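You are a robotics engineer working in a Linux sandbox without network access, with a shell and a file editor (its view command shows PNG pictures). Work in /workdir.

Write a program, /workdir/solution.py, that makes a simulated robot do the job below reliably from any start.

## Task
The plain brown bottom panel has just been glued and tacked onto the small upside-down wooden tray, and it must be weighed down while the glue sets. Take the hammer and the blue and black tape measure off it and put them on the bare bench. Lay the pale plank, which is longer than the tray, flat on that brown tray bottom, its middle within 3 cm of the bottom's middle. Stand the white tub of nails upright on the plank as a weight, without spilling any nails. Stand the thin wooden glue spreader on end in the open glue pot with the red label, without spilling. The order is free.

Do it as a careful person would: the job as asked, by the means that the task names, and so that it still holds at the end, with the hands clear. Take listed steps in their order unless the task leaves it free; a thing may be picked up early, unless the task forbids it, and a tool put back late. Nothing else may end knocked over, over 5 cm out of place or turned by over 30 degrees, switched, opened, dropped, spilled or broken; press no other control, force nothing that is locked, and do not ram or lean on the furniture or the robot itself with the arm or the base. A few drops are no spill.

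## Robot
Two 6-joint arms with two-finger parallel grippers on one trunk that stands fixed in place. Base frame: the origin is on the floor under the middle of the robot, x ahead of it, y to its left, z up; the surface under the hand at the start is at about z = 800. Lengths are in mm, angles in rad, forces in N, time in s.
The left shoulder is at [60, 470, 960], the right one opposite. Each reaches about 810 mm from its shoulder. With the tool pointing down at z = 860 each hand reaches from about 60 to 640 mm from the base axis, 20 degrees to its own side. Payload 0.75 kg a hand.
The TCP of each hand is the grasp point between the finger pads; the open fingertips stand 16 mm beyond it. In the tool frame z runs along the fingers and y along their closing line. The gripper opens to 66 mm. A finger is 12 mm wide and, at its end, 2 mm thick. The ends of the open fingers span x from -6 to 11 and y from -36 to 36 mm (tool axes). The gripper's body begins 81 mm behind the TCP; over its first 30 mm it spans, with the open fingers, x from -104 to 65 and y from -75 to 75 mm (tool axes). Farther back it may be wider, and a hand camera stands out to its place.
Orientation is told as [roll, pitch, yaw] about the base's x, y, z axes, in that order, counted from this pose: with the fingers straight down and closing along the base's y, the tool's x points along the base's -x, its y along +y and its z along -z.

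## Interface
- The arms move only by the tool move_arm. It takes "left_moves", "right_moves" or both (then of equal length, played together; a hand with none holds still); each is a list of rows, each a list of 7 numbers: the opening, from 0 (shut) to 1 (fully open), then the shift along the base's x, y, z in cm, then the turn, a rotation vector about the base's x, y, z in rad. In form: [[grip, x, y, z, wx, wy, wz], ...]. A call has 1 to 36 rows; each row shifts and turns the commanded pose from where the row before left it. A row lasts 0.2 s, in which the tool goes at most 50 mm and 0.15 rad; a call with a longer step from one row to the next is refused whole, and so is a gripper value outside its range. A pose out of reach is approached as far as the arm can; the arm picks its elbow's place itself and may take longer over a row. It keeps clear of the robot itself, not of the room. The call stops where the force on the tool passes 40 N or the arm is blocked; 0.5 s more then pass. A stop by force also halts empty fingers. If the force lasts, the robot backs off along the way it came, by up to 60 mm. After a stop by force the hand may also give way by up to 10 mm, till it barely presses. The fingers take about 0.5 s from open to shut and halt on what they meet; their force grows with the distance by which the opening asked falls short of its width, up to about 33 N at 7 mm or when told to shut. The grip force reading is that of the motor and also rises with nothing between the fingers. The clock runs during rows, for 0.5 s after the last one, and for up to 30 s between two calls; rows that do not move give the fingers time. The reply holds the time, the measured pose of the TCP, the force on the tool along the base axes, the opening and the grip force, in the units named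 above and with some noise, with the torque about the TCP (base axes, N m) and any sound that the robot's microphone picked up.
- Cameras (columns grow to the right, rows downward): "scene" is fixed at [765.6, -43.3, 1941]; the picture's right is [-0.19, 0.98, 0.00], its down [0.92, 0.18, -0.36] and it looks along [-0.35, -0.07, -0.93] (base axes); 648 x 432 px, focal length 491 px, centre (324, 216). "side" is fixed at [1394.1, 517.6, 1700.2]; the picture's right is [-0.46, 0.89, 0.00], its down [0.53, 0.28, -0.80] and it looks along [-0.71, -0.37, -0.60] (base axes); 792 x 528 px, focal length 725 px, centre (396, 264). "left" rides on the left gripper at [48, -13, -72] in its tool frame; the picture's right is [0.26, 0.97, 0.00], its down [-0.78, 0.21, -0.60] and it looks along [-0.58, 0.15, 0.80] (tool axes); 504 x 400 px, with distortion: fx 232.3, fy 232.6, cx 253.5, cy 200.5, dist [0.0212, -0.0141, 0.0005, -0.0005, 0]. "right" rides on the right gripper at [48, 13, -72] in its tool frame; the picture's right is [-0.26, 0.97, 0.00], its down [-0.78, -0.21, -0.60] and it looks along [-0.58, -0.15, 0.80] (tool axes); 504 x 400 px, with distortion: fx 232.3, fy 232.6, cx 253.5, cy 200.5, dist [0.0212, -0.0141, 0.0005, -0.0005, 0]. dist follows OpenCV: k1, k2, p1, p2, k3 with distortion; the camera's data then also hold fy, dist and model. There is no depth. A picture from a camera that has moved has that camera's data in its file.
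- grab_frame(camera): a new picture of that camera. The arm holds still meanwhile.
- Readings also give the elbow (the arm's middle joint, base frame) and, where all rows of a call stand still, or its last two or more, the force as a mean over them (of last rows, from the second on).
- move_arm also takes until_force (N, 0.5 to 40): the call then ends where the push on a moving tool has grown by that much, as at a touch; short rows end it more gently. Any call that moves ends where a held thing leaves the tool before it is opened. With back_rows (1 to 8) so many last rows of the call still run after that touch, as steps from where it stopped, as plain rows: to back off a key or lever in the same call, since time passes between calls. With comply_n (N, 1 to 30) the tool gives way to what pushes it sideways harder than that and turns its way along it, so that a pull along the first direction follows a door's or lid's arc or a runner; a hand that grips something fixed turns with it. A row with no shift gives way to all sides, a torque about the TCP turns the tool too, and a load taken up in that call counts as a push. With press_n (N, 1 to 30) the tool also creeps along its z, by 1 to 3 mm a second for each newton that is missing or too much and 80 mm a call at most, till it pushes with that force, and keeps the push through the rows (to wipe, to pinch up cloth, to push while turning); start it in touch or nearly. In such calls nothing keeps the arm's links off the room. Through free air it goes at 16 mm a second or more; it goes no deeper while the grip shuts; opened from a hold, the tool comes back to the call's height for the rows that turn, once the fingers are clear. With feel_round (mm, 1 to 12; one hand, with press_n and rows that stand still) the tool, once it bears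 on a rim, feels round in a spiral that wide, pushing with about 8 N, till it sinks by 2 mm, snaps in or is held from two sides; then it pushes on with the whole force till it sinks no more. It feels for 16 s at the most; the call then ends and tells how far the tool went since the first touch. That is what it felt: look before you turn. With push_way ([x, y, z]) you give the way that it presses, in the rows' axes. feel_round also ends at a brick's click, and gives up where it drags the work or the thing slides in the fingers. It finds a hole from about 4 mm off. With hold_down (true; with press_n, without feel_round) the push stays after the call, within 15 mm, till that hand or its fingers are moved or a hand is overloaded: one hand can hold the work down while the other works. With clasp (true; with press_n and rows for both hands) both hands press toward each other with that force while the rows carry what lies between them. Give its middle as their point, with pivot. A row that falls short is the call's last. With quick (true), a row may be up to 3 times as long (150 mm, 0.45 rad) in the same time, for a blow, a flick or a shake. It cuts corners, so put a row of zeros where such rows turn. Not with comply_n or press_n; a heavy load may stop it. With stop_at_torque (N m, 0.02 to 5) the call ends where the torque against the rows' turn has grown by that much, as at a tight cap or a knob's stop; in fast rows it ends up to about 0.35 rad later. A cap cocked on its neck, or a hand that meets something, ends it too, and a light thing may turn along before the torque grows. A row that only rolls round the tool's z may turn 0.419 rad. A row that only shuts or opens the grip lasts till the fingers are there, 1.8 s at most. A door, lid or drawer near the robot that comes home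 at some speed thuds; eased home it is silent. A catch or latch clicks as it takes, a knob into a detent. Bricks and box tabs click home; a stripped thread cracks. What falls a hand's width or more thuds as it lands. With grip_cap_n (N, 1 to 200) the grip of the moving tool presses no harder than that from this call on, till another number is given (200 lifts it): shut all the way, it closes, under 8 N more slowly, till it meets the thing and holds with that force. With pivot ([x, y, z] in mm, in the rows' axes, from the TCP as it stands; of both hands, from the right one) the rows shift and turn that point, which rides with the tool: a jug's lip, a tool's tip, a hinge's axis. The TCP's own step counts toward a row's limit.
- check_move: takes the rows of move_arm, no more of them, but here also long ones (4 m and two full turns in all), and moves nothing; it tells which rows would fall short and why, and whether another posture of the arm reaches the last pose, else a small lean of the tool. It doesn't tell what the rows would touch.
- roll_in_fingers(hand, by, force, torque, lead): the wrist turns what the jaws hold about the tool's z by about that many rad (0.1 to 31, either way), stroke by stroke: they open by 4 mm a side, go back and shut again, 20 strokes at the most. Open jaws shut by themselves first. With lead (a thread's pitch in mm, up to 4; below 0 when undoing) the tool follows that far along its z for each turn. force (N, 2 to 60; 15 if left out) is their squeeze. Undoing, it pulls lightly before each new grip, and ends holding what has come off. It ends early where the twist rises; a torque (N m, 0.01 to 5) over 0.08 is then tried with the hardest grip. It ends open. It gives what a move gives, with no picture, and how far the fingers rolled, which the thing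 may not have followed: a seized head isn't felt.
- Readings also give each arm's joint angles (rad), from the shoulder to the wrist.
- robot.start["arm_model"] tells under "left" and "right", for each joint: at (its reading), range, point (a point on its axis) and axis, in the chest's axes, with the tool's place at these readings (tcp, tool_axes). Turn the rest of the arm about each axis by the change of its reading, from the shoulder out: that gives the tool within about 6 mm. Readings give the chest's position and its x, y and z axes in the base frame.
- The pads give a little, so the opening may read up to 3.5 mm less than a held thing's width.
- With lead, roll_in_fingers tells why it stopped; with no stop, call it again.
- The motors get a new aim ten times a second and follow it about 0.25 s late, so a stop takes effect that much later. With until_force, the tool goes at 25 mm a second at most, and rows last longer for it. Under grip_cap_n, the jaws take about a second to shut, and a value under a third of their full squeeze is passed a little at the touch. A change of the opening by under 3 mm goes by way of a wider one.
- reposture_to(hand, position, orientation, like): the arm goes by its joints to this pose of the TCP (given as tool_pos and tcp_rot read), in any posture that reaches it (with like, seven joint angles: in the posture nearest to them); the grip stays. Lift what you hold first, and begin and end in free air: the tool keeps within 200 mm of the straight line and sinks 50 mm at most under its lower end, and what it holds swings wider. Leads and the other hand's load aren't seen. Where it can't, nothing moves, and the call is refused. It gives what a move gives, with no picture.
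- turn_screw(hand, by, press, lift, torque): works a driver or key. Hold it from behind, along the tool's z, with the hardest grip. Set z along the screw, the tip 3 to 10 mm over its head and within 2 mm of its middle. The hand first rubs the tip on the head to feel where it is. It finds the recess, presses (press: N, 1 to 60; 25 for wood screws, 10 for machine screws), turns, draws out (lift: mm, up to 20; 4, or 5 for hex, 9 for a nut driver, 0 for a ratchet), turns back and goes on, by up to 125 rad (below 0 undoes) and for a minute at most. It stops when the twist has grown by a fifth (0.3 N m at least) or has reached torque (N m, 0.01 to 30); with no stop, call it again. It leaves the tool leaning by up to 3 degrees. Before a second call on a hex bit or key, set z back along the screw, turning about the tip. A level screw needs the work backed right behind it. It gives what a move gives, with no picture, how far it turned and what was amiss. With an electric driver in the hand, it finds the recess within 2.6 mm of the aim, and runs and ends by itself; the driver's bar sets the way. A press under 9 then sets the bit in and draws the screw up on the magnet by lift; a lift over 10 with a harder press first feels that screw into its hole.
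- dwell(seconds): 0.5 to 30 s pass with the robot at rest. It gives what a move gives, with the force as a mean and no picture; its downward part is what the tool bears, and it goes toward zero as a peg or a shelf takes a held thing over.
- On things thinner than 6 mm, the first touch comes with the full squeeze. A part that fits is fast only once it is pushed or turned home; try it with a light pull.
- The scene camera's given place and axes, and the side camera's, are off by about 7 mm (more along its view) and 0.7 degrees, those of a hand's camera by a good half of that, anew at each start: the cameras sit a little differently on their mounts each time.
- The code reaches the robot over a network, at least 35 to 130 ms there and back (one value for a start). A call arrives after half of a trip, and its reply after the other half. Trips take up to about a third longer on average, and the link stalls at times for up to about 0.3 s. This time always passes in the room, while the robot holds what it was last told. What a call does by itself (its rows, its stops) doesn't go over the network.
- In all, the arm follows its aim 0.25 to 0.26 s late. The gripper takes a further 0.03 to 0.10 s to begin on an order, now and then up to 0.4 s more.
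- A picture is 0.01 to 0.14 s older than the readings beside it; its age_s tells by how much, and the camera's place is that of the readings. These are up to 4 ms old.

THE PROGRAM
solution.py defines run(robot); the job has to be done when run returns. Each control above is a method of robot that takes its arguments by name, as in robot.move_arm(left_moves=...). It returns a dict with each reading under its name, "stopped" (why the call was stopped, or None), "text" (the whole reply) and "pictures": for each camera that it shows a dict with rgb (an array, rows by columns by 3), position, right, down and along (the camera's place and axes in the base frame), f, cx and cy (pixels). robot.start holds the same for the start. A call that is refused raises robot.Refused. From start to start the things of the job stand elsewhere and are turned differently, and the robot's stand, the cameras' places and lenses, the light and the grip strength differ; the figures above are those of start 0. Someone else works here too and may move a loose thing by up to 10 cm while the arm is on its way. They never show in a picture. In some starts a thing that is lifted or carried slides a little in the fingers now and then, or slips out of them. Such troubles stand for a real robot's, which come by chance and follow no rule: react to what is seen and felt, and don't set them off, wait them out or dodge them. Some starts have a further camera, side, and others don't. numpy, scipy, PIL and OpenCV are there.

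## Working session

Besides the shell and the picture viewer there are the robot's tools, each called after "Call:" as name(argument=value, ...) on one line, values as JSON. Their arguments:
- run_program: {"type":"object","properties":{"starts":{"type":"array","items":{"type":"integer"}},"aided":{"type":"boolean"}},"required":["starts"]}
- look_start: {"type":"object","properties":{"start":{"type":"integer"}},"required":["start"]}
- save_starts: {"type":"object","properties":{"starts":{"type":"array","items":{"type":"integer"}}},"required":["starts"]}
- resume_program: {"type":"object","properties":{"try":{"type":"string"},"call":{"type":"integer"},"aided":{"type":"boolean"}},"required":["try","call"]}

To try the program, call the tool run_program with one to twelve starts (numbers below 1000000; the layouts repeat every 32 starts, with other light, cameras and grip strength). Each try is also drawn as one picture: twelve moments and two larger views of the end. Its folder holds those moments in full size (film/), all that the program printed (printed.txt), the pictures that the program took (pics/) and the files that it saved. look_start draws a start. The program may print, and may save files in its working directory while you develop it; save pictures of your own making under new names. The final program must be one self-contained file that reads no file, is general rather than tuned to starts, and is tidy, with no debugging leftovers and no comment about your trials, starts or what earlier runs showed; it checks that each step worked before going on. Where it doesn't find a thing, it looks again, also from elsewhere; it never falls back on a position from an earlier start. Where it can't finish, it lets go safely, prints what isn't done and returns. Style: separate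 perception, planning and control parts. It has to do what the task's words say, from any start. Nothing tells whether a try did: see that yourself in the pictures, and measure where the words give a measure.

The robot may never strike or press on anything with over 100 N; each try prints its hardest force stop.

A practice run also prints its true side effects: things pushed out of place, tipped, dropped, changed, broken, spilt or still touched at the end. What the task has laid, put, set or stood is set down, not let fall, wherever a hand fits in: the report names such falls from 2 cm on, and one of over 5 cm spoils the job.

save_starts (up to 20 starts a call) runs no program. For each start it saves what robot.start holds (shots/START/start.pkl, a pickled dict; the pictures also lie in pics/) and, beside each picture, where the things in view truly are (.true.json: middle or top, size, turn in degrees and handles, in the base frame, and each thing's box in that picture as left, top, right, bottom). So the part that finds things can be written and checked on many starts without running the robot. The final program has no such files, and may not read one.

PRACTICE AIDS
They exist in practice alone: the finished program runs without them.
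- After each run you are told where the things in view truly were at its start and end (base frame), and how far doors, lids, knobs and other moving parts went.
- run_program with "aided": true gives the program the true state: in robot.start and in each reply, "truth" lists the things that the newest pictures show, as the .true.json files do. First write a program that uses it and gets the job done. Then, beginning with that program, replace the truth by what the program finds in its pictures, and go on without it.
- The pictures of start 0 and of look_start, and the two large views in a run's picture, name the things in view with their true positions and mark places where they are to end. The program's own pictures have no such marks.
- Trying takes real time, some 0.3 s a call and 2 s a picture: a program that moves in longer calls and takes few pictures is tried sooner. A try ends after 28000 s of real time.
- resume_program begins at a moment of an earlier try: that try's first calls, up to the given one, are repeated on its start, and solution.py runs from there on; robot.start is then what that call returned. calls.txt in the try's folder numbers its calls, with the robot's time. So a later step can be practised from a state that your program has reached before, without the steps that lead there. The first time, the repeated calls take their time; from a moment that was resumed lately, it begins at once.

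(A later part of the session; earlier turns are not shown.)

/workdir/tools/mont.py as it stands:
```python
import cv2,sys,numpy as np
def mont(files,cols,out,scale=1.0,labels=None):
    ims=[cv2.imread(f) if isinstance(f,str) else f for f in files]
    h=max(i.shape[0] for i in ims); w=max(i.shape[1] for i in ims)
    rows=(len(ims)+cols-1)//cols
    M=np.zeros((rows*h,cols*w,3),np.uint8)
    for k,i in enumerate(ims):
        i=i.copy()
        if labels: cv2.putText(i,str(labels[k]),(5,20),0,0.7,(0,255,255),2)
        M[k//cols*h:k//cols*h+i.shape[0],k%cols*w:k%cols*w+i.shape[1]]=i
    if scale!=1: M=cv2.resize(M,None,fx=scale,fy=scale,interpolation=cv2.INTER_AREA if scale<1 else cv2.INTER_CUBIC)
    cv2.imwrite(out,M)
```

```bash
cd /workdir; sed -n 22,60p runs/004_start2/printed.txt | cut -c1-900; ls runs/004_start2/pics; python3 -c "
import sys,glob; sys.path.insert(0,'tools')
from mont import *
f=sorted(glob.glob('runs/004_start2/pics/*.png'))[4:]
mont(f,2,'view/a.png',1.4)
"
```

```text
chest position: [0.1, 0.0, 959.8]
chest axes: [[1.0, 0.0, 0.0], [0.0, 1.0, 0.0], [0.0, 0.0, 1.0]]
move 11 3.03 <class 'dict'> <class 'dict'> [] {'left': ((130, 770, 1120), 1.2), 'right': ((130, -770, 1120), -1.2)}
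{'left_tool_pos': [127.1, 766.7, 1126.8], 'left_tcp_rot': [-0.008, -0.025, 1.192], 'left_contact_force': [-1.6, -10.3, -7.7], 'left_torque': [-0.46, 0.04, -0.01], 'left_opening': 65.9, 'left_grasp_force': 0.1, 'left_joint angles': [-1.356, -0.176, 0.0, 1.543, 0.012, 1.754, -0.162], 'right_tool_pos': [127.4, -765.9, 1125.6], 'right_tcp_rot': [0.005, -0.014, -1.196], 'right_contact_force': [-1.8, 9.9, -7.0], 'right_torque': [0.37, 0.11, 0.04], 'right_opening': 66.1, 'right_grasp_force': 0.0, 'right_joint angles': [-1.351, -0.173, 0.0, 1.545, 0.007, 1.758, -0.155], "left joints allow a turn about the tool's z of": [2.793, -3.142], "right joints allow a turn about the tool's z of": [3.142, -2.793]}
grab 1.29 ['stopped', 'text', 'taken', 'truth', 'pictures'] ['scene'] taken
{'stopped': None, 'text': 'right hand would fall short: row 2 (row 2: joint 5 at its end (1 is at the shoulder); short by 555.0 mm and 0.0 rad; no clear posture reaches the last pose from here)', 'right hand would fall short': 'row 2 (row 2: joint 5 at its end (1 is at the shoulder); short by 555.0 mm and 0.0 rad; no clear posture reaches the last pose from here)', 'truth': [{'name': 'tape measure', 'centre': [460.0, -205.0, 885.0], 'size': [72.0, 32.0, 67.0], 'yaw': 90.0, 'tilt': 1, 'foot_top_z': [852.0, 919.0]}, {'name': 'concrete bench', 'top': [930.0, 10.0, 800.0], 'size': [2220.0, 1360.0], 'yaw': 90.0}, {'name': 'hammer', 'centre': [535.0, -193.0, 863.0], 'size': [219.0, 95.0, 23.0], 'yaw': 90.0, 'tilt': 0, 'foot_top_z': [851.0, 875.0]}, {'name': 'plank', 'centre': [267.0, -132.0, 810.0], 'size': [343.0, 54.0, 20.0], 'yaw': 90.0, 'tilt': 0, 'foot_top_z': [800.0, 820.0]}, {'name': 't
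move 11 3.71 <class 'dict'> <class 'dict'> [] {'right': ((330, -470, 1120), 0)}
{'right_tool_pos': [326.7, -476.8, 1119.5], 'right_tcp_rot': [0.0, -0.002, -0.014], 'right_contact_force': [-9.5, -0.8, -7.0], 'right_torque': [-0.1, 0.38, -0.02], 'right_opening': 66.1, 'right_grasp_force': 0.0, 'right_joint angles': [-0.026, -0.29, 0.0, 1.676, 0.0, 1.754, -0.012], "right joints allow a turn about the tool's z of": [2.967, -2.967]}
move 11 3.73 <class 'dict'> <class 'dict'> [] {'right': ((450, -150, 1050), 0)}
{'right_tool_pos': [453.7, -151.6, 1049.6], 'right_tcp_rot': [-0.007, 0.002, 0.003], 'right_contact_force': [-17.1, -15.4, -9.7], 'right_torque': [0.28, -0.11, 0.06], 'right_opening': 66.1, 'right_grasp_force': 0.0, 'right_joint angles': [0.681, 0.592, 0.0, 0.731, -0.003, 1.826, 0.675], "right joints allow a turn about the tool's z of": [2.269, -3.665]}
grab 1.27 ['stopped', 'text', 'taken', 'truth', 'pictures'] ['right'] taken
move 14 3.12 <class 'dict'> <class 'dict'> [] {'right': ((450, -150, 980), 1.57)}
{'right_tool_pos': [449.4, -148.4, 960.3], 'right_tcp_rot': [0.042, 0.018, 1.562], 'right_contact_force': [20.3, 16.3, 2.8], 'right_torque': [-0.29, 0.19, -0.04], 'right_opening': 66.1, 'right_grasp_force': 0.0, 'right_joint angles': [0.686, 0.579, 0.0, 1.052, 0.012, 1.553, -0.878], "right joints allow a turn about the tool's z of": [3.84, -2.094]}
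grab 1.0 ['stopped', 'text', 'taken', 'truth', 'pictures'] ['right'] taken
move 4 1.3 <class 'dict'> <class 'dict'> [] {'right': ((350, -150, 900), 1.57)}
{'right_tool_pos': [350.5, -152.0, 907.4], 'right_tcp_rot': [-0.003, 0.0, 1.585], 'right_contact_force': [11.5, 12.1, -2.4], 'right_torque': [-0.12, 0.26, -0.01], 'right_opening': 0.1, 'right_grasp_force': 25.8, 'right_joint angles': [0.833, 0.332, 0.0, 1.641, -0.003, 1.168, -0.752], "right joints allow a turn about the tool's z of": [3.665, -2.269]}
grab 0.95 ['stopped', 'text', 'taken', 'truth', 'pictures'] ['right'] taken
time_s: 17.8
left_tool_pos: [126.5, 769.1, 1128.1]
left_tcp_rot: [-0.009, -0.03, 1.197]
left_contact_force: [-0.4, -6.6, -2.5]
left_mean force: [-1.14, -6.04, -2.55]
left_torque: [-0.19, 0.06, -0.05]
left_opening: 65.9
left_grasp_force: 0.0
left_joint angles: [-1.36, -0.171, 0.0, 1.534, 0.012, 1.752, -0.162]
left_elbow: [61.4, 479.4, 1265.2]
right_tool_pos: [349.6, -152.8, 907.5]
right_tcp_rot: [-0.005, -0.001, 1.585]
right_contact_force: [11.5, 12.4, -1.5]
right_mean force: [12.21, 12.2, -1.39]
right_torque: [-0.2, 0.3, 0.0]
right_opening: 0.1
right_grasp_force: 25.4
right_joint angles: [0.833, 0.328, 0.0, 1.646, -0.003, 1.164, -0.75]
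right_elbow: [163.8, -358.4, 1224.3]
chest position: [0.1, 0.0, 959.8]
chest axes: [[1.0, 0.0, 0.0], [0.0, 1.0, 0.0], [0.0, 0.0, 1.0]]
000_left.json
000_left.png
000_right.json
000_right.png
000_scene.json
000_scene.png
000_side.json
000_side.png
004_scene.json
004_scene.png
009_right.json
009_right.png
011_right.json
011_right.png
013_right.json
013_right.png
```

View /workdir/view/a.png

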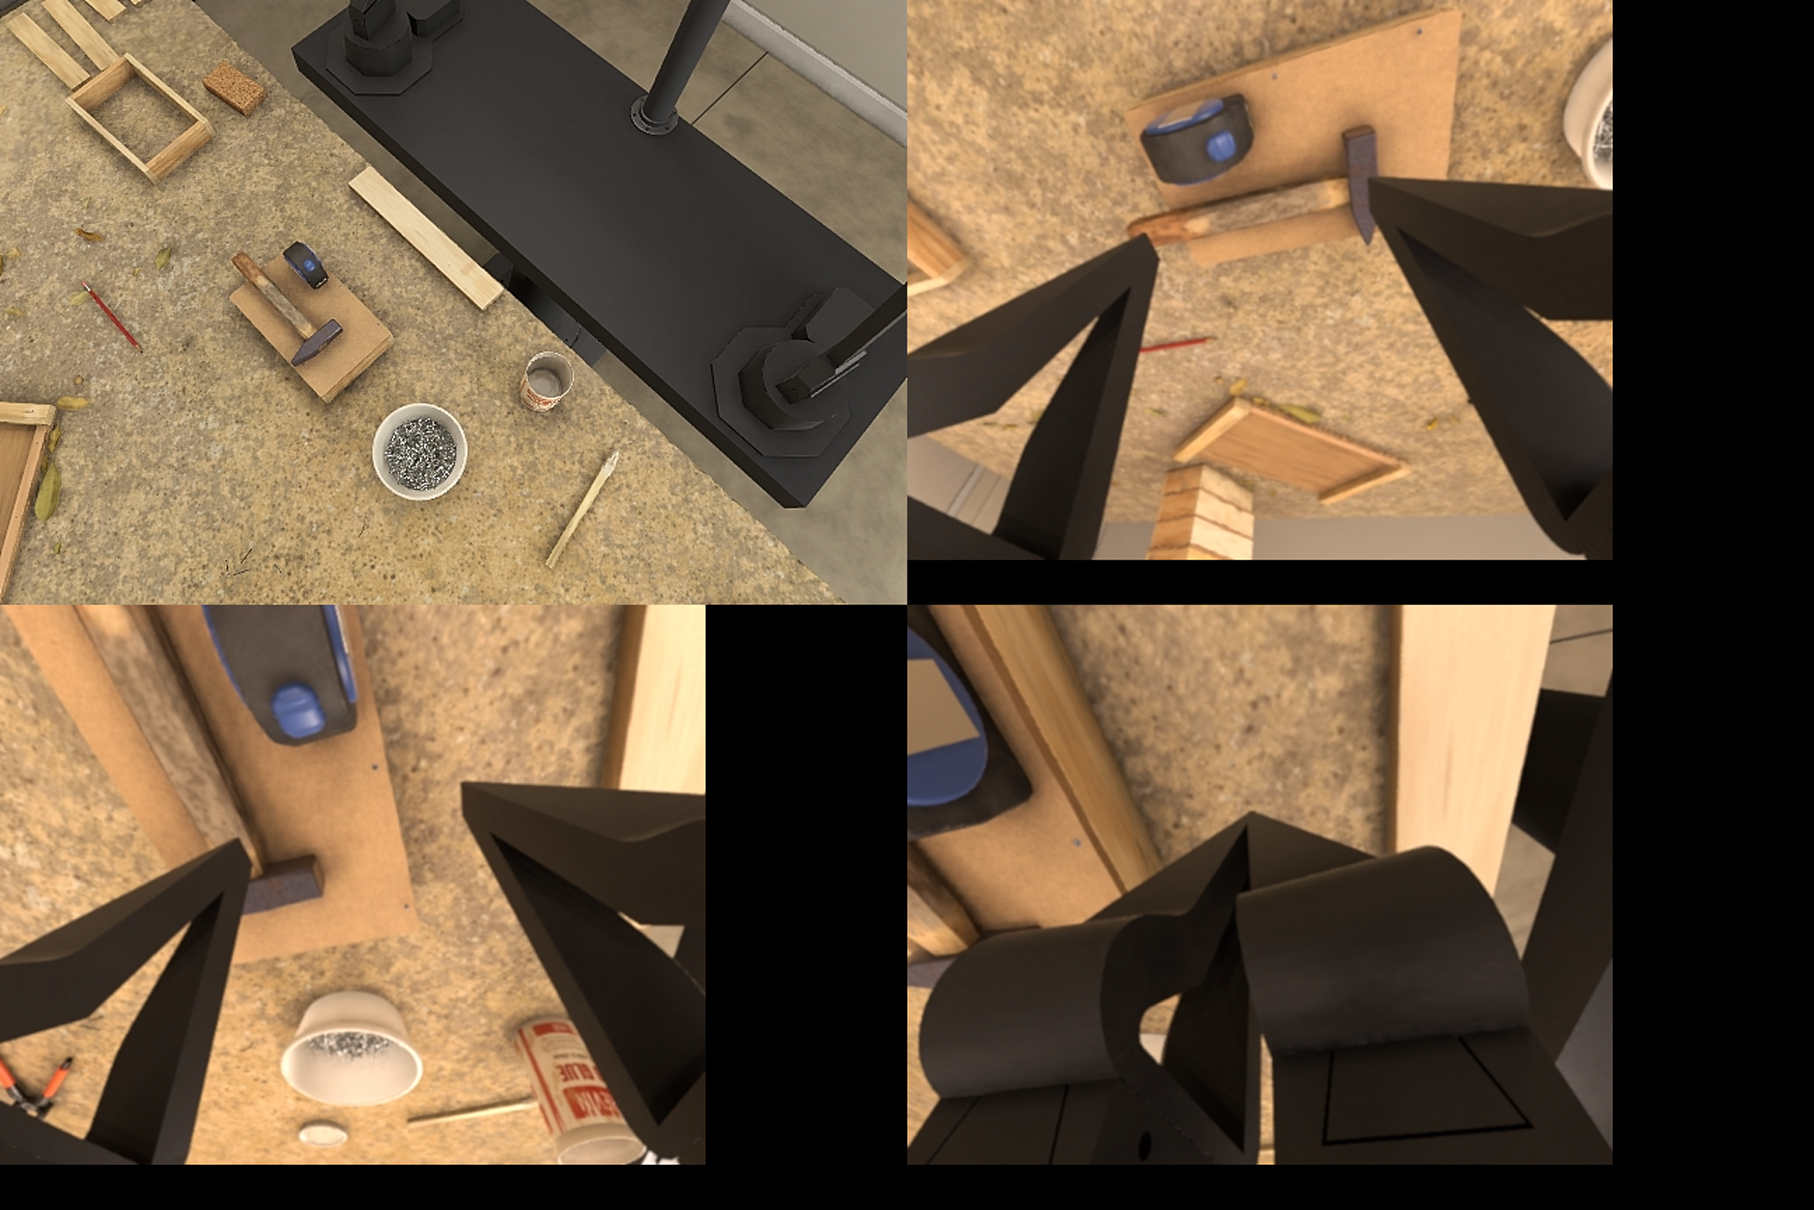

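View /workdir/runs/004_start2/film.png

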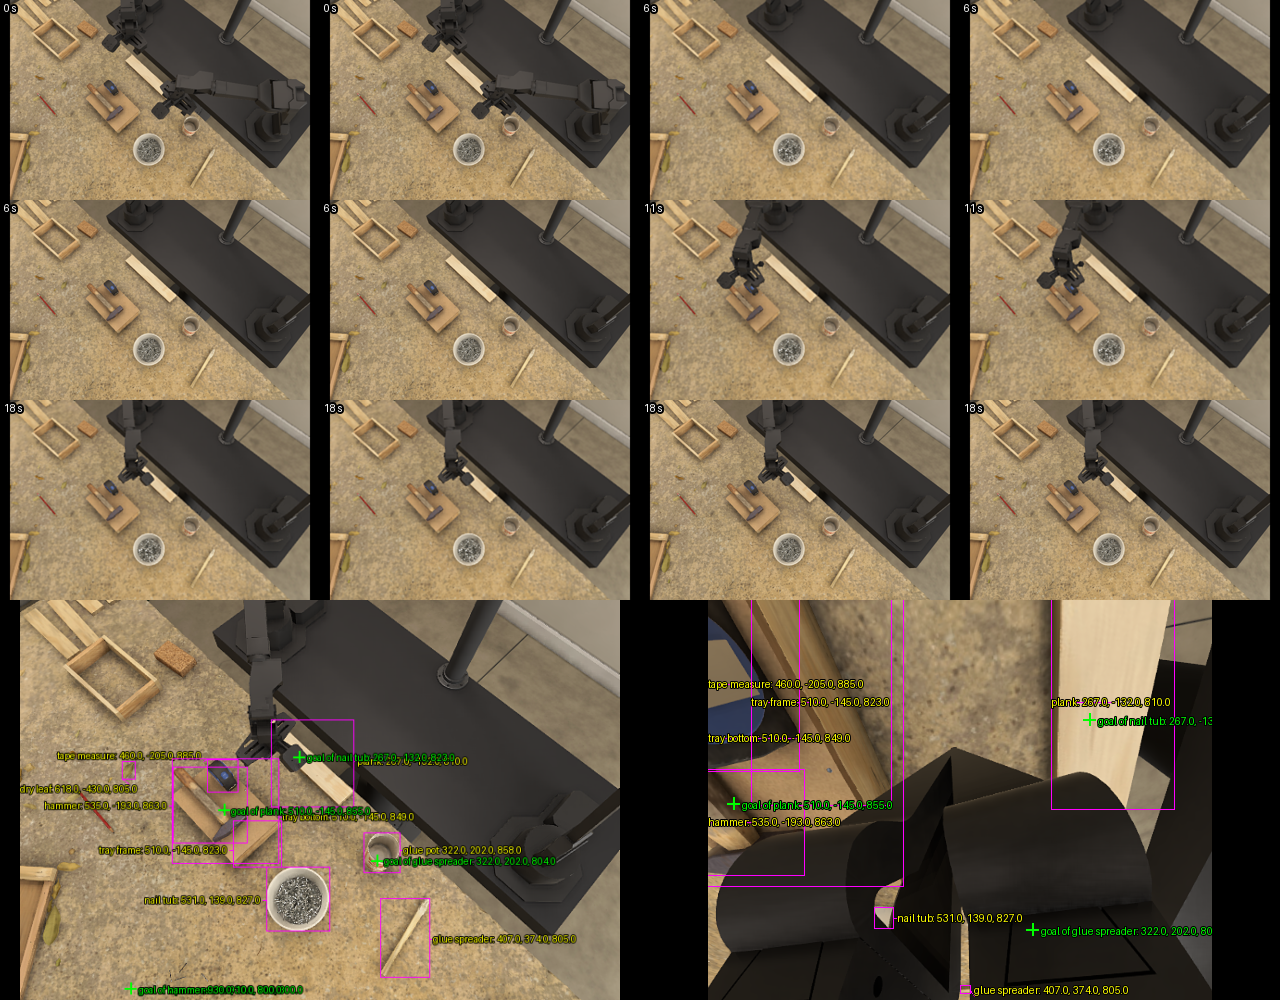

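```bash
cd /workdir; mkdir -p src; cat > src/a_geom.py <<'E'
import numpy as np
import cv2
from scipy.spatial.transform import Rotation

TOOL_DOWN = np.diag([-1.0, 1.0, -1.0])


def turn(vector):
    """Rotation matrix of a rotation vector."""
    return cv2.Rodrigues(np.asarray(vector, float))[0]


def turn_vector(matrix):
    return Rotation.from_matrix(matrix).as_rotvec()


def frame(rotation=None, origin=(0, 0, 0)):
    pose = np.eye(4)
    if rotation is not None:
        pose[:3, :3] = rotation
    pose[:3, 3] = origin
    return pose


def inverse(pose):
    return frame(pose[:3, :3].T, -pose[:3, :3].T @ pose[:3, 3])


def apply(pose, points):
    return np.asarray(points, float) @ pose[:3, :3].T + pose[:3, 3]


def difference(start, end):
    """Shift and turn (base axes) that lead from one pose to another."""
    return np.r_[end[:3, 3] - start[:3, 3], turn_vector(end[:3, :3] @ start[:3, :3].T)]


def moved(pose, step):
    step = np.r_[step, np.zeros(6 - len(step))]
    return frame(turn(step[3:]) @ pose[:3, :3], pose[:3, 3] + step[:3])


class Chain:
    """Kinematics of one arm, from the robot's own description of it."""

    def __init__(self, model, chest):
        self.used = [i for i, axis in enumerate(model['axis']) if np.any(axis)]
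        self.rest = np.array(model['at'])[self.used]
        self.limits = np.array(model['range'])[self.used]
        self.points = apply(chest, np.array(model['point'])[self.used])
        axes = np.array(model['axis'])[self.used] @ chest[:3, :3].T
        self.axes = axes / np.linalg.norm(axes, axis=1, keepdims=True)
        tool = Rotation.from_matrix(np.array(model['tool_axes']).T).as_matrix()
        self.tool = chest @ frame(tool, model['tcp'])

    def links(self, joints):
        """Tool pose, and a point and the axis of every joint."""
        carried, points, axes = np.eye(4), [], []
        for point, axis, angle in zip(self.points, self.axes, joints - self.rest):
            points.append(carried[:3, :3] @ point + carried[:3, 3])
            axes.append(carried[:3, :3] @ axis)
            rotation = turn(axis * angle)
            carried = carried @ frame(rotation, point - rotation @ point)
        return carried @ self.tool, np.array(points), np.array(axes)

    def pose(self, joints):
        return self.links(joints)[0]

    def jacobian(self, joints):
        tool, points, axes = self.links(joints)
        return np.r_[np.cross(axes, tool[:3, 3] - points).T, axes.T]

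    def solve(self, pose, joints):
        joints = np.array(joints, float)
        for _ in range(40):
            error = difference(self.pose(joints), pose)
            if np.abs(error[:3]).max() < 0.02 and np.abs(error[3:]).max() < 1e-4:
                return joints
            step = np.linalg.lstsq(self.jacobian(joints), error, rcond=None)[0]
            joints += step / max(1, np.abs(step).max() / 0.3)
        return None
E
cat > /tmp/probe2.py <<'E'

import pickle, time
def rpose(r,h): return frame(Rotation.from_euler('xyz',r[h+'_tcp_rot']).as_matrix()@TOOL_DOWN, r[h+'_tool_pos'])
def run(robot):
    s=robot.start; log=[dict(kind='start',r=s)]
    H=('left','right')
    ch={h:Chain(s['arm_model'][h],frame(None,(0,0,960))) for h in H}
    cmd={h:rpose(s,h) for h in H}
    q={h:np.array(s[h+'_joint angles'])[ch[h].used] for h in H}
    def go(t,grip=1,speed=40):
        d={h:difference(cmd[h],p) for h,p in t.items()}
        n=int(max(max(np.linalg.norm(a[:3])/speed,np.linalg.norm(a[3:])/0.13) for a in d.values()))+1
        r=robot.move_arm(**{h+'_moves':[[grip,*(a[:3]/n/10),*(a[3:]/n)]]*n for h,a in d.items()})
        cmd.update(t)
        log.append(dict(kind='move',r=r,cmd=dict(cmd)))
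        if r['stopped']: print('STOP',r['stopped'])
    def grab(c):
        log.append(dict(kind='pic',cam=c,r=robot.grab_frame(camera=c)))
    def P(p,yaw,lean=(0,0)): return frame(turn([lean[0],lean[1],0])@turn([0,0,yaw])@TOOL_DOWN,p)
    go({'left':P((330,470,1120),0),'right':P((330,-470,1120),0)})
    go({'left':P((130,770,1120),1.2),'right':P((130,-770,1120),-1.2)})
    grab('scene'); grab('side')
    go({'left':P((330,470,1100),0),'right':P((330,-470,1100),0)})
    rng=np.random.default_rng(int(abs(s['left_tool_pos'][0])*10))
    for k in range(8):
        t={}
        for h,sg in (('left',1),('right',-1)):
            while True:
                p=np.array([rng.uniform(280,600),sg*rng.uniform(160,500),rng.uniform(975,1030)])
                T=P(p,rng.uniform(-1.7,1.7),(-sg*rng.uniform(-0.1,0.5),rng.uniform(-0.3,0.15)))
                qq=q[h]; ok=True; d=difference(cmd[h],T)
                for f in np.linspace(0,1,12)[1:]:
                    qq=ch[h].solve(moved(cmd[h],d*f),qq)
                    if qq is None or (qq<ch[h].limits[:,0]+0.25).any() or (qq>ch[h].limits[:,1]-0.15).any() or qq[2]<0.8 or qq[4]<0.4: ok=False;break
                if ok: break
            t[h]=T; q[h]=qq
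        go(t)
        for h in H: grab(h)
        if k%2==0:
            for j in range(3):
                st=rng.normal(size=3)*[1,1,0.5]; st*=(4,8,16)[j]/np.linalg.norm(st)
                go({h:moved(cmd[h],st) for h in H})
        else:
            go({h:moved(cmd[h],(0,0,-25)) for h in H},speed=10)
            for h in H: grab(h)
            go({h:moved(cmd[h],(0,0,25)) for h in H},speed=10)
    pickle.dump(log,open('log.pkl','wb'))
E
cat src/a_geom.py /tmp/probe2.py > solution.py
```

```text
(no output)
```

Call:
run_program(starts=[0,3,6,9], aided=true)

```text
start 0: the program ran to its end; ended at 55 s after 57 calls; force stops 0; side effects: none; picture: runs/005_start0/film.png
truly, at the start (base frame, mm): tape measure middle [504.0, -19.0, 885.0], turned -85.0 degrees; concrete bench top [980.0, 60.0, 800.0], turned 90.0 degrees; hammer middle [585.0, 4.0, 863.0], turned 90.0 degrees; plank middle [389.0, -35.0, 810.0], turned 90.0 degrees; tray bottom middle [560.0, 52.0, 849.0], turned 90.0 degrees; nail tub middle [466.0, 278.0, 827.0], turned -29.0 degrees; glue spreader middle [492.0, 459.0, 805.0], turned -22.0 degrees; glue pot top [313.0, 256.0, 804.0], turned 158.0 degrees; glue pot middle [313.0, 256.0, 858.0], turned 158.0 degrees; sanding block middle [360.0, -570.0, 815.0], turned 98.0 degrees; tray frame middle [530.0, -635.0, 823.0], turned 94.0 degrees; long slat middle [495.0, -910.0, 806.0], turned 88.0 degrees; tray frame middle [560.0, 52.0, 823.0], turned 90.0 degrees; short slat middle [350.0, -950.0, 806.0], turned 86.0 degrees; short slat middle [420.0, -955.0, 806.0], turned 93.0 degrees; long slat middle [570.0, -915.0, 806.0], turned 92.0 degrees
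truly, at the end (base frame, mm): tape measure middle [504.0, -19.0, 885.0], turned -85.0 degrees; concrete bench top [980.0, 60.0, 800.0], turned 90.0 degrees; hammer middle [585.0, 4.0, 863.0], turned 90.0 degrees; plank middle [389.0, -35.0, 810.0], turned 90.0 degrees; tray bottom middle [560.0, 52.0, 849.0], turned 90.0 degrees; nail tub middle [466.0, 278.0, 827.0], turned -29.0 degrees; glue spreader middle [492.0, 459.0, 805.0], turned -22.0 degrees; glue pot top [313.0, 256.0, 804.0], turned 158.0 degrees; glue pot middle [313.0, 256.0, 858.0], turned 158.0 degrees; tray frame middle [560.0, 52.0, 823.0], turned 90.0 degrees; dry leaf middle [669.0, -380.0, 805.0], turned 26.0 degrees; glue pot lid middle [700.0, 450.0, 805.0], turned 90.0 degrees; dry leaf middle [721.0, -391.0, 802.0], turned 25.0 degrees; pencil middle [800.0, -350.0, 805.0], turned 90.0 degrees; sanding block middle [360.0, -570.0, 815.0], turned 98.0 degrees

start 3: the program ran to its end; ended at 54 s after 57 calls; force stops 0; side effects: none; picture: runs/005_start3/film.png
truly, at the start (base frame, mm): tape measure middle [414.0, -32.0, 885.0], turned 96.0 degrees; concrete bench top [930.0, 60.0, 800.0], turned 90.0 degrees; hammer middle [499.0, -38.0, 863.0], turned 90.0 degrees; plank middle [264.0, 73.0, 810.0], turned 90.0 degrees; tray bottom middle [474.0, 10.0, 849.0], turned 90.0 degrees; nail tub middle [527.0, 264.0, 827.0], turned 78.0 degrees; glue spreader middle [423.0, 532.0, 805.0], turned -91.0 degrees; glue pot top [357.0, 253.0, 804.0], turned -34.0 degrees; glue pot middle [357.0, 253.0, 858.0], turned -34.0 degrees; tray frame middle [474.0, 10.0, 823.0], turned 90.0 degrees; twig middle [636.0, 311.0, 801.0], turned 29.0 degrees; glue pot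 lid middle [650.0, 450.0, 805.0], turned 90.0 degrees
truly, at the end (base frame, mm): tape measure middle [414.0, -32.0, 885.0], turned 96.0 degrees; concrete bench top [930.0, 60.0, 800.0], turned 90.0 degrees; hammer middle [499.0, -38.0, 863.0], turned 90.0 degrees; plank middle [264.0, 73.0, 810.0], turned 90.0 degrees; tray bottom middle [474.0, 10.0, 849.0], turned 90.0 degrees; nail tub middle [527.0, 264.0, 827.0], turned 78.0 degrees; glue spreader middle [423.0, 532.0, 805.0], turned -91.0 degrees; glue pot top [357.0, 253.0, 804.0], turned -34.0 degrees; twig middle [636.0, 311.0, 801.0], turned 29.0 degrees; glue pot middle [357.0, 253.0, 858.0], turned -34.0 degrees; dry leaf middle [618.0, -380.0, 805.0], turned 26.0 degrees; glue pot lid middle [650.0, 450.0, 805.0], turned 90.0 degrees; dry leaf middle [671.0, -391.0, 802.0], turned 25.0 degrees; tray frame middle [474.0, 10.0, 823.0], turned 90.0 degrees; pencil middle [750.0, -350.0, 805.0], turned 90.0 degrees; sanding block middle [310.0, -570.0, 815.0], turned 98.0 degrees

start 6: the program ran to its end; ended at 57 s after 57 calls; force stops 0; side effects: none; picture: runs/005_start6/film.png
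truly, at the start (base frame, mm): tape measure middle [510.0, -221.0, 885.0], turned 90.0 degrees; concrete bench top [980.0, 60.0, 800.0], turned 90.0 degrees; hammer middle [585.0, -209.0, 863.0], turned 90.0 degrees; plank middle [433.0, -201.0, 810.0], turned 90.0 degrees; tray bottom middle [560.0, -161.0, 849.0], turned 90.0 degrees; nail tub middle [611.0, 125.0, 827.0], turned 60.0 degrees; glue spreader middle [458.0, 330.0, 805.0], turned -46.0 degrees; glue pot top [455.0, 156.0, 804.0], turned 88.0 degrees; glue pot middle [455.0, 156.0, 858.0], turned 88.0 degrees; tray frame middle [560.0, -161.0, 823.0], turned 90.0 degrees
truly, at the end (base frame, mm): tape measure middle [510.0, -221.0, 885.0], turned 90.0 degrees; concrete bench top [980.0, 60.0, 800.0], turned 90.0 degrees; hammer middle [585.0, -209.0, 863.0], turned 90.0 degrees; plank middle [433.0, -201.0, 810.0], turned 90.0 degrees; tray bottom middle [560.0, -161.0, 849.0], turned 90.0 degrees; nail tub middle [611.0, 125.0, 827.0], turned 60.0 degrees; glue spreader middle [458.0, 330.0, 805.0], turned -46.0 degrees; glue pot top [455.0, 156.0, 804.0], turned 88.0 degrees; dry leaf middle [668.0, -380.0, 805.0], turned 26.0 degrees; dry leaf middle [721.0, -391.0, 802.0], turned 25.0 degrees; tray frame middle [560.0, -161.0, 823.0], turned 90.0 degrees; pencil middle [800.0, -350.0, 805.0], turned 90.0 degrees; dry leaf middle [741.0, -508.0, 805.0], turned -61.0 degrees; dry leaf middle [813.0, -417.0, 802.0], turned -9.0 degrees; tray frame middle [530.0, -635.0, 823.0], turned 94.0 degrees; sanding block middle [360.0, -570.0, 815.0], turned 98.0 degrees

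start 9: the program ran to its end; ended at 57 s after 57 calls; force stops 0; side effects: none; picture: runs/005_start9/film.png
truly, at the start (base frame, mm): tape measure middle [510.0, -153.0, 885.0], turned 90.0 degrees; concrete bench top [980.0, 60.0, 800.0], turned 90.0 degrees; hammer middle [585.0, -141.0, 863.0], turned 90.0 degrees; plank middle [371.0, -154.0, 810.0], turned 90.0 degrees; tray bottom middle [560.0, -93.0, 849.0], turned 90.0 degrees; nail tub middle [551.0, 174.0, 827.0], turned 75.0 degrees; glue spreader middle [407.0, 419.0, 805.0], turned 105.0 degrees; glue pot top [402.0, 223.0, 804.0], turned -159.0 degrees; glue pot middle [402.0, 223.0, 858.0], turned -159.0 degrees; tray frame middle [560.0, -93.0, 823.0], turned 90.0 degrees; dry leaf middle [668.0, -380.0, 805.0], turned 26.0 degrees; sanding block middle [360.0, -570.0, 815.0], turned 98.0 degrees
truly, at the end (base frame, mm): tape measure middle [510.0, -153.0, 885.0], turned 90.0 degrees; concrete bench top [980.0, 60.0, 800.0], turned 90.0 degrees; hammer middle [585.0, -141.0, 863.0], turned 90.0 degrees; plank middle [371.0, -154.0, 810.0], turned 90.0 degrees; tray bottom middle [560.0, -93.0, 849.0], turned 90.0 degrees; nail tub middle [551.0, 174.0, 827.0], turned 75.0 degrees; glue spreader middle [407.0, 419.0, 805.0], turned 105.0 degrees; glue pot top [402.0, 223.0, 804.0], turned -159.0 degrees; glue pot middle [402.0, 223.0, 858.0], turned -159.0 degrees; tray frame middle [560.0, -93.0, 823.0], turned 90.0 degrees; twig middle [722.0, 208.0, 801.0], turned 29.0 degrees; dry leaf middle [668.0, -380.0, 805.0], turned 26.0 degrees; glue pot lid middle [700.0, 450.0, 805.0], turned 90.0 degrees; pencil middle [800.0, -350.0, 805.0], turned 90.0 degrees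; sanding block middle [360.0, -570.0, 815.0], turned 98.0 degrees; dry leaf middle [741.0, -508.0, 805.0], turned -61.0 degrees
```

```bash
ls /workdir/runs
```

```text
003_start2
004_start2
005_start0
005_start3
005_start6
005_start9
```

```bash
cd /workdir; cat > tools/lag.py <<'E'
import sys,pickle; sys.path.insert(0,'src')
from a_geom import *
np.set_printoptions(precision=1,suppress=True,linewidth=200)
def rpose(r,h): return frame(Rotation.from_euler('xyz',r[h+'_tcp_rot']).as_matrix()@TOOL_DOWN, r[h+'_tool_pos'])
log=pickle.load(open(sys.argv[1]+'/log.pkl','rb'))
s=log[0]['r']
for h in sys.argv[2:]:
    ch=Chain(s['arm_model'][h],frame(None,(0,0,960)))
    prev=np.array(s[h+'_joint angles'])[ch.used]
    for e in log:
        if e['kind']!='move': continue
        r=e['r']; q=np.array(r[h+'_joint angles'])[ch.used]
        qc=ch.solve(e['cmd'][h],q)
        f=lambda a:' '.join(f'{x:5.0f}' for x in a)
        d=difference(e['cmd'][h],rpose(r,h)); fk=difference(ch.pose(q),rpose(r,h))
        print('dq',f(1000*(qc-prev)),'| lag',f(1000*(q-qc)),'| xyz',f(d[:3]),'| F',f(r[h+'_contact_force']),'| fk',np.round(np.linalg.norm(fk[:3]),1))
        prev=qc
E
python3 tools/lag.py runs/005_start0 right; echo;  python3 tools/lag.py runs/005_start3 left
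```

```text
dq   522  -318   139    -0   145   521 | lag    -2    18    -6    -5     3    -1 | xyz     3    -2    -3 | F    10    -1     4 | fk 0.5
dq -1342   124  -122    -0    -3  -142 | lag    15   -11     2    -7     8     4 | xyz     2     4     3 | F    -2    12    -9 | fk 0.5
dq  1342  -134   198     0   -64   142 | lag    -9   -13    11    -5    -0     3 | xyz    -4    -3     0 | F   -10    -0    -7 | fk 0.5
dq   602   250   122  -173  -501  -593 | lag    -3   -18     3     7     4     1 | xyz    -2    -2     5 | F    -4    -3     2 | fk 0.5
dq   -10    -6     8     1    -4   -10 | lag     3    -8    -5     4     5     0 | xyz    -1     1     4 | F     3     4     6 | fk 0.5
dq    22   -10    10    -3     3    23 | lag    -5     2    -8     6     2   -11 | xyz     2     0     2 | F     7     4     4 | fk 0.2
dq     3   -37    69    -3   -31     9 | lag    -6    20   -14     4     8    -9 | xyz     2     1    -4 | F    13     9     3 | fk 0.6
dq  -557   542  -821   367   262  -802 | lag     2   -10    15     4    -2     5 | xyz    -3     2     0 | F   -21    -0    -7 | fk 0.4
dq     0     5    75     3   -79   -16 | lag    -1   -10    -1    11     7    -3 | xyz    -1     1     5 | F     4     1     7 | fk 0.6
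dq    -0    -5   -75    -3    79    16 | lag    -3    -2    17    16    -4    -7 | xyz    -3     1    -4 | F   -18    -1    -8 | fk 0.2
dq   360  -562   872   139  -563   -50 | lag   -12    23   -16    14    26   -13 | xyz     2    -1    -4 | F    14     5     2 | fk 0.3
dq    10    -4    11    -3   -10     9 | lag    -7    20   -13    14    19   -13 | xyz     1     1    -4 | F    15     5     2 | fk 0.2
dq    -1   -27    22    -1     5     1 | lag    -6    18   -12    14    13    -9 | xyz     1     1    -3 | F    14     6     0 | fk 0.7
dq    17    29    21     7   -52    -1 | lag    -7   -13   -12     8    22    -8 | xyz    -0    -1     8 | F     2    -0     7 | fk 0.3
dq  -166   257  -411   104   423  2564 | lag    14    -2    -8   -28    17    20 | xyz    -3     1     1 | F   -15    -3    -4 | fk 0.6
dq    -0    21    58    14   -71   -36 | lag    12    -4   -22   -28    24    29 | xyz    -0     2     7 | F     2     1     6 | fk 0.6
dq     0   -21   -58   -14    71    36 | lag    11    19    -3   -21    14    20 | xyz    -3     1    -8 | F    -6    -2    -8 | fk 0.4
dq  -631  -385   444     1   256  -858 | lag     9    10   -17   -11     4    24 | xyz     3    -0     1 | F    13    -3     2 | fk 0.2
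dq    -1    11    -0     0   -10    -6 | lag    10    -2   -17   -11    11    25 | xyz     1     0     4 | F     9    -3     4 | fk 0.5
dq    17     2    20     4   -27     5 | lag     6    -4   -14   -15     8    22 | xyz     1    -2     4 | F     6    -4     5 | fk 0.4
dq   -22   -34   -14    -6    53     2 | lag    15    12    -2   -11     2    21 | xyz    -0     2    -3 | F     0     1   -10 | fk 0.2
dq  1096   354  -462  -586  -255  1058 | lag     3    -3    -1   -10    21     5 | xyz    -3    -3     2 | F    -9   -10    -6 | fk 0.5
dq    -0    16    64    -5   -79    13 | lag     6     2   -27   -13    34     8 | xyz     0     1     7 | F     2     1     7 | fk 0.8
dq     0   -16   -64     5    79   -13 | lag     8    19    -8   -18    21    16 | xyz    -1    -1    -5 | F    -6    -7    -7 | fk 0.3
dq    37  -389   553   296  -373  -606 | lag    13    21   -18   -41    16    46 | xyz     2     0    -3 | F    10     9     3 | fk 0.2
dq    -7    11   -13     3     3    -8 | lag    22     9    -2   -40     9    47 | xyz    -2    -1    -4 | F    -2     0    -4 | fk 0.8
dq    24   -13    19   -11    -9    29 | lag    15    19   -16   -35    15    41 | xyz     1     1    -3 | F    11    10     2 | fk 0.5
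dq     1   -40    61     2   -21    -3 | lag    14    19   -19   -37    15    43 | xyz     2     1    -1 | F    10     9     2 | fk 0.7
dq  -260   595  -803   -20   210  -920 | lag     4    -6    11    -6    -3     8 | xyz    -2    -1    -0 | F   -16    -8    -5 | fk 0.8
dq     0    15    63     6   -77   -11 | lag     2    -7    -5    -6     4    10 | xyz     0    -0     5 | F     3     1     7 | fk 0.5
dq     0   -15   -63    -6    77    11 | lag     2     8    20    -2   -10     4 | xyz    -2    -1   -10 | F   -10    -6    -7 | fk 0.5

dq  -529  -209   -50    -2   248  -528 | lag     5    20    -6     3     9    10 | xyz     2    -2    -4 | F     2    -0    -7 | fk 0.4
dq -1342   124  -122    -0    -2  -142 | lag    10    -4     5     7     5     2 | xyz     4    -3     0 | F    -3   -11    -7 | fk 0.5
dq  1342  -134   198     0   -64   142 | lag    -2   -11    -1     5    13     3 | xyz    -4    -0     3 | F   -10     1    -7 | fk 0.3
dq   276   254    90   -70  -331   199 | lag    -9    -9   -15     9    16   -10 | xyz     1     1     7 | F     2    -0     6 | fk 0.4
dq    -3     4   -16     0    12    -4 | lag    -4    -5    -2     7     5    -7 | xyz    -1     0     2 | F   -12     2    -5 | fk 0.3
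dq     2    12   -35     0    23    -0 | lag    -6    -8     5     7     1    -7 | xyz    -1     1     1 | F   -11     3    -5 | fk 0.3
dq    32    32   -13     0   -17    33 | lag   -14    -7     2     7     8   -17 | xyz    -1     4     2 | F   -11     5    -3 | fk 0.2
dq   296    51   -77   320  -348  1205 | lag     3    -6    -1   -18    14     7 | xyz    -1     3     1 | F    -6     5     0 | fk 0.4
dq    -0    18    62    13   -78   -24 | lag     4    -5   -14   -19    19    16 | xyz     0     1     6 | F     2    -1     6 | fk 0.5
dq     0   -18   -62   -13    78    24 | lag     4    13    -3   -14     7    10 | xyz    -0     0    -6 | F    -6     5    -7 | fk 0.4
dq  -554    76   -99  -311   417 -2902 | lag    -7    17   -21    10    25    -8 | xyz     1     1    -1 | F     7    -2     5 | fk 0.3
dq     2   -13    17     0    -4     3 | lag   -13    29   -22    10    25   -15 | xyz     2     3    -5 | F    13     0     4 | fk 0.3
dq    -7   -21    37    -0   -16    -6 | lag    -7    36   -23    11    25   -12 | xyz     2     1    -8 | F    16    -2     2 | fk 0.5
dq   -38   -14    -3    -1    14   -38 | lag    -9    32   -16    12    18   -14 | xyz     2     1    -8 | F    13    -0    -1 | fk 0.2
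dq   774   -48     0   144   -32  3894 | lag     2     5    -2    -9    21     4 | xyz    -1     3    -2 | F    -9     9    -6 | fk 0.5
dq    -0    13    68     1   -81    -7 | lag     4     3   -19   -13    27    12 | xyz     0     1     4 | F     2     0     6 | fk 0.4
dq     0   -13   -68    -1    81     7 | lag     4    18    -6   -13    15     6 | xyz     0     1    -5 | F    -5     6    -6 | fk 0.3
dq  -542    78    18    15   -17 -1703 | lag     6    -8    13    -6    -2    10 | xyz    -4    -0    -1 | F   -12     2    -2 | fk 0.3
dq     0   -12    18     0    -6    -0 | lag     5     4    -5    -6     2     9 | xyz     1    -0    -1 | F     5    -1     5 | fk 0.6
dq   -13    21   -21    -0     1   -12 | lag     4    -4     7    -5    -2     9 | xyz    -2    -0    -0 | F   -13     2    -2 | fk 0.3
dq   -33   -27    46    -1   -16   -34 | lag     8    23   -13    -4     5    12 | xyz     2    -2    -5 | F    13    -4     3 | fk 0.4
dq   360   -98    69   155   -47  1286 | lag     2    37   -22   -21    24     7 | xyz     3     1    -8 | F    14    -8     2 | fk 0.2
dq    -0    20    61     6   -79   -21 | lag     4    13   -18   -19    18    14 | xyz     2     1    -1 | F     6    -4     4 | fk 0.8
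dq     0   -20   -61    -6    79    21 | lag     4    32    -5   -14    12     7 | xyz     1     1   -11 | F     2    -1    -7 | fk 0.5
dq  -378   287  -257   169   -42  -779 | lag     5    -5     3   -16     4    18 | xyz    -2     1    -1 | F   -15     2    -2 | fk 0.8
dq    -8    -6     3    -0     6    -6 | lag     7     4    -1   -14     1    19 | xyz    -1    -0    -3 | F    -4     0    -1 | fk 0.5
dq     1   -27    30     0    -4    -0 | lag     4    30   -14   -14     5    19 | xyz     2     0   -10 | F    15    -3     1 | fk 0.2
dq    -7    53   -71    -2    19     1 | lag     6     0     5   -12    -0    16 | xyz    -2    -0    -2 | F   -16     2    -3 | fk 0.8
dq   197   160  -307  -327    -0  -727 | lag     1    -7    19    -3    -2     7 | xyz    -4     2    -3 | F   -16     6    -3 | fk 0.4
dq    -0    11    66     2   -77    -7 | lag     1    -5     1    -5     1     5 | xyz    -0     1     2 | F     2    -0     6 | fk 0.5
dq     0   -11   -66    -2    77     7 | lag     1     4    15    -3    -9    -0 | xyz    -1     1    -7 | F   -15     6    -5 | fk 0.4
```

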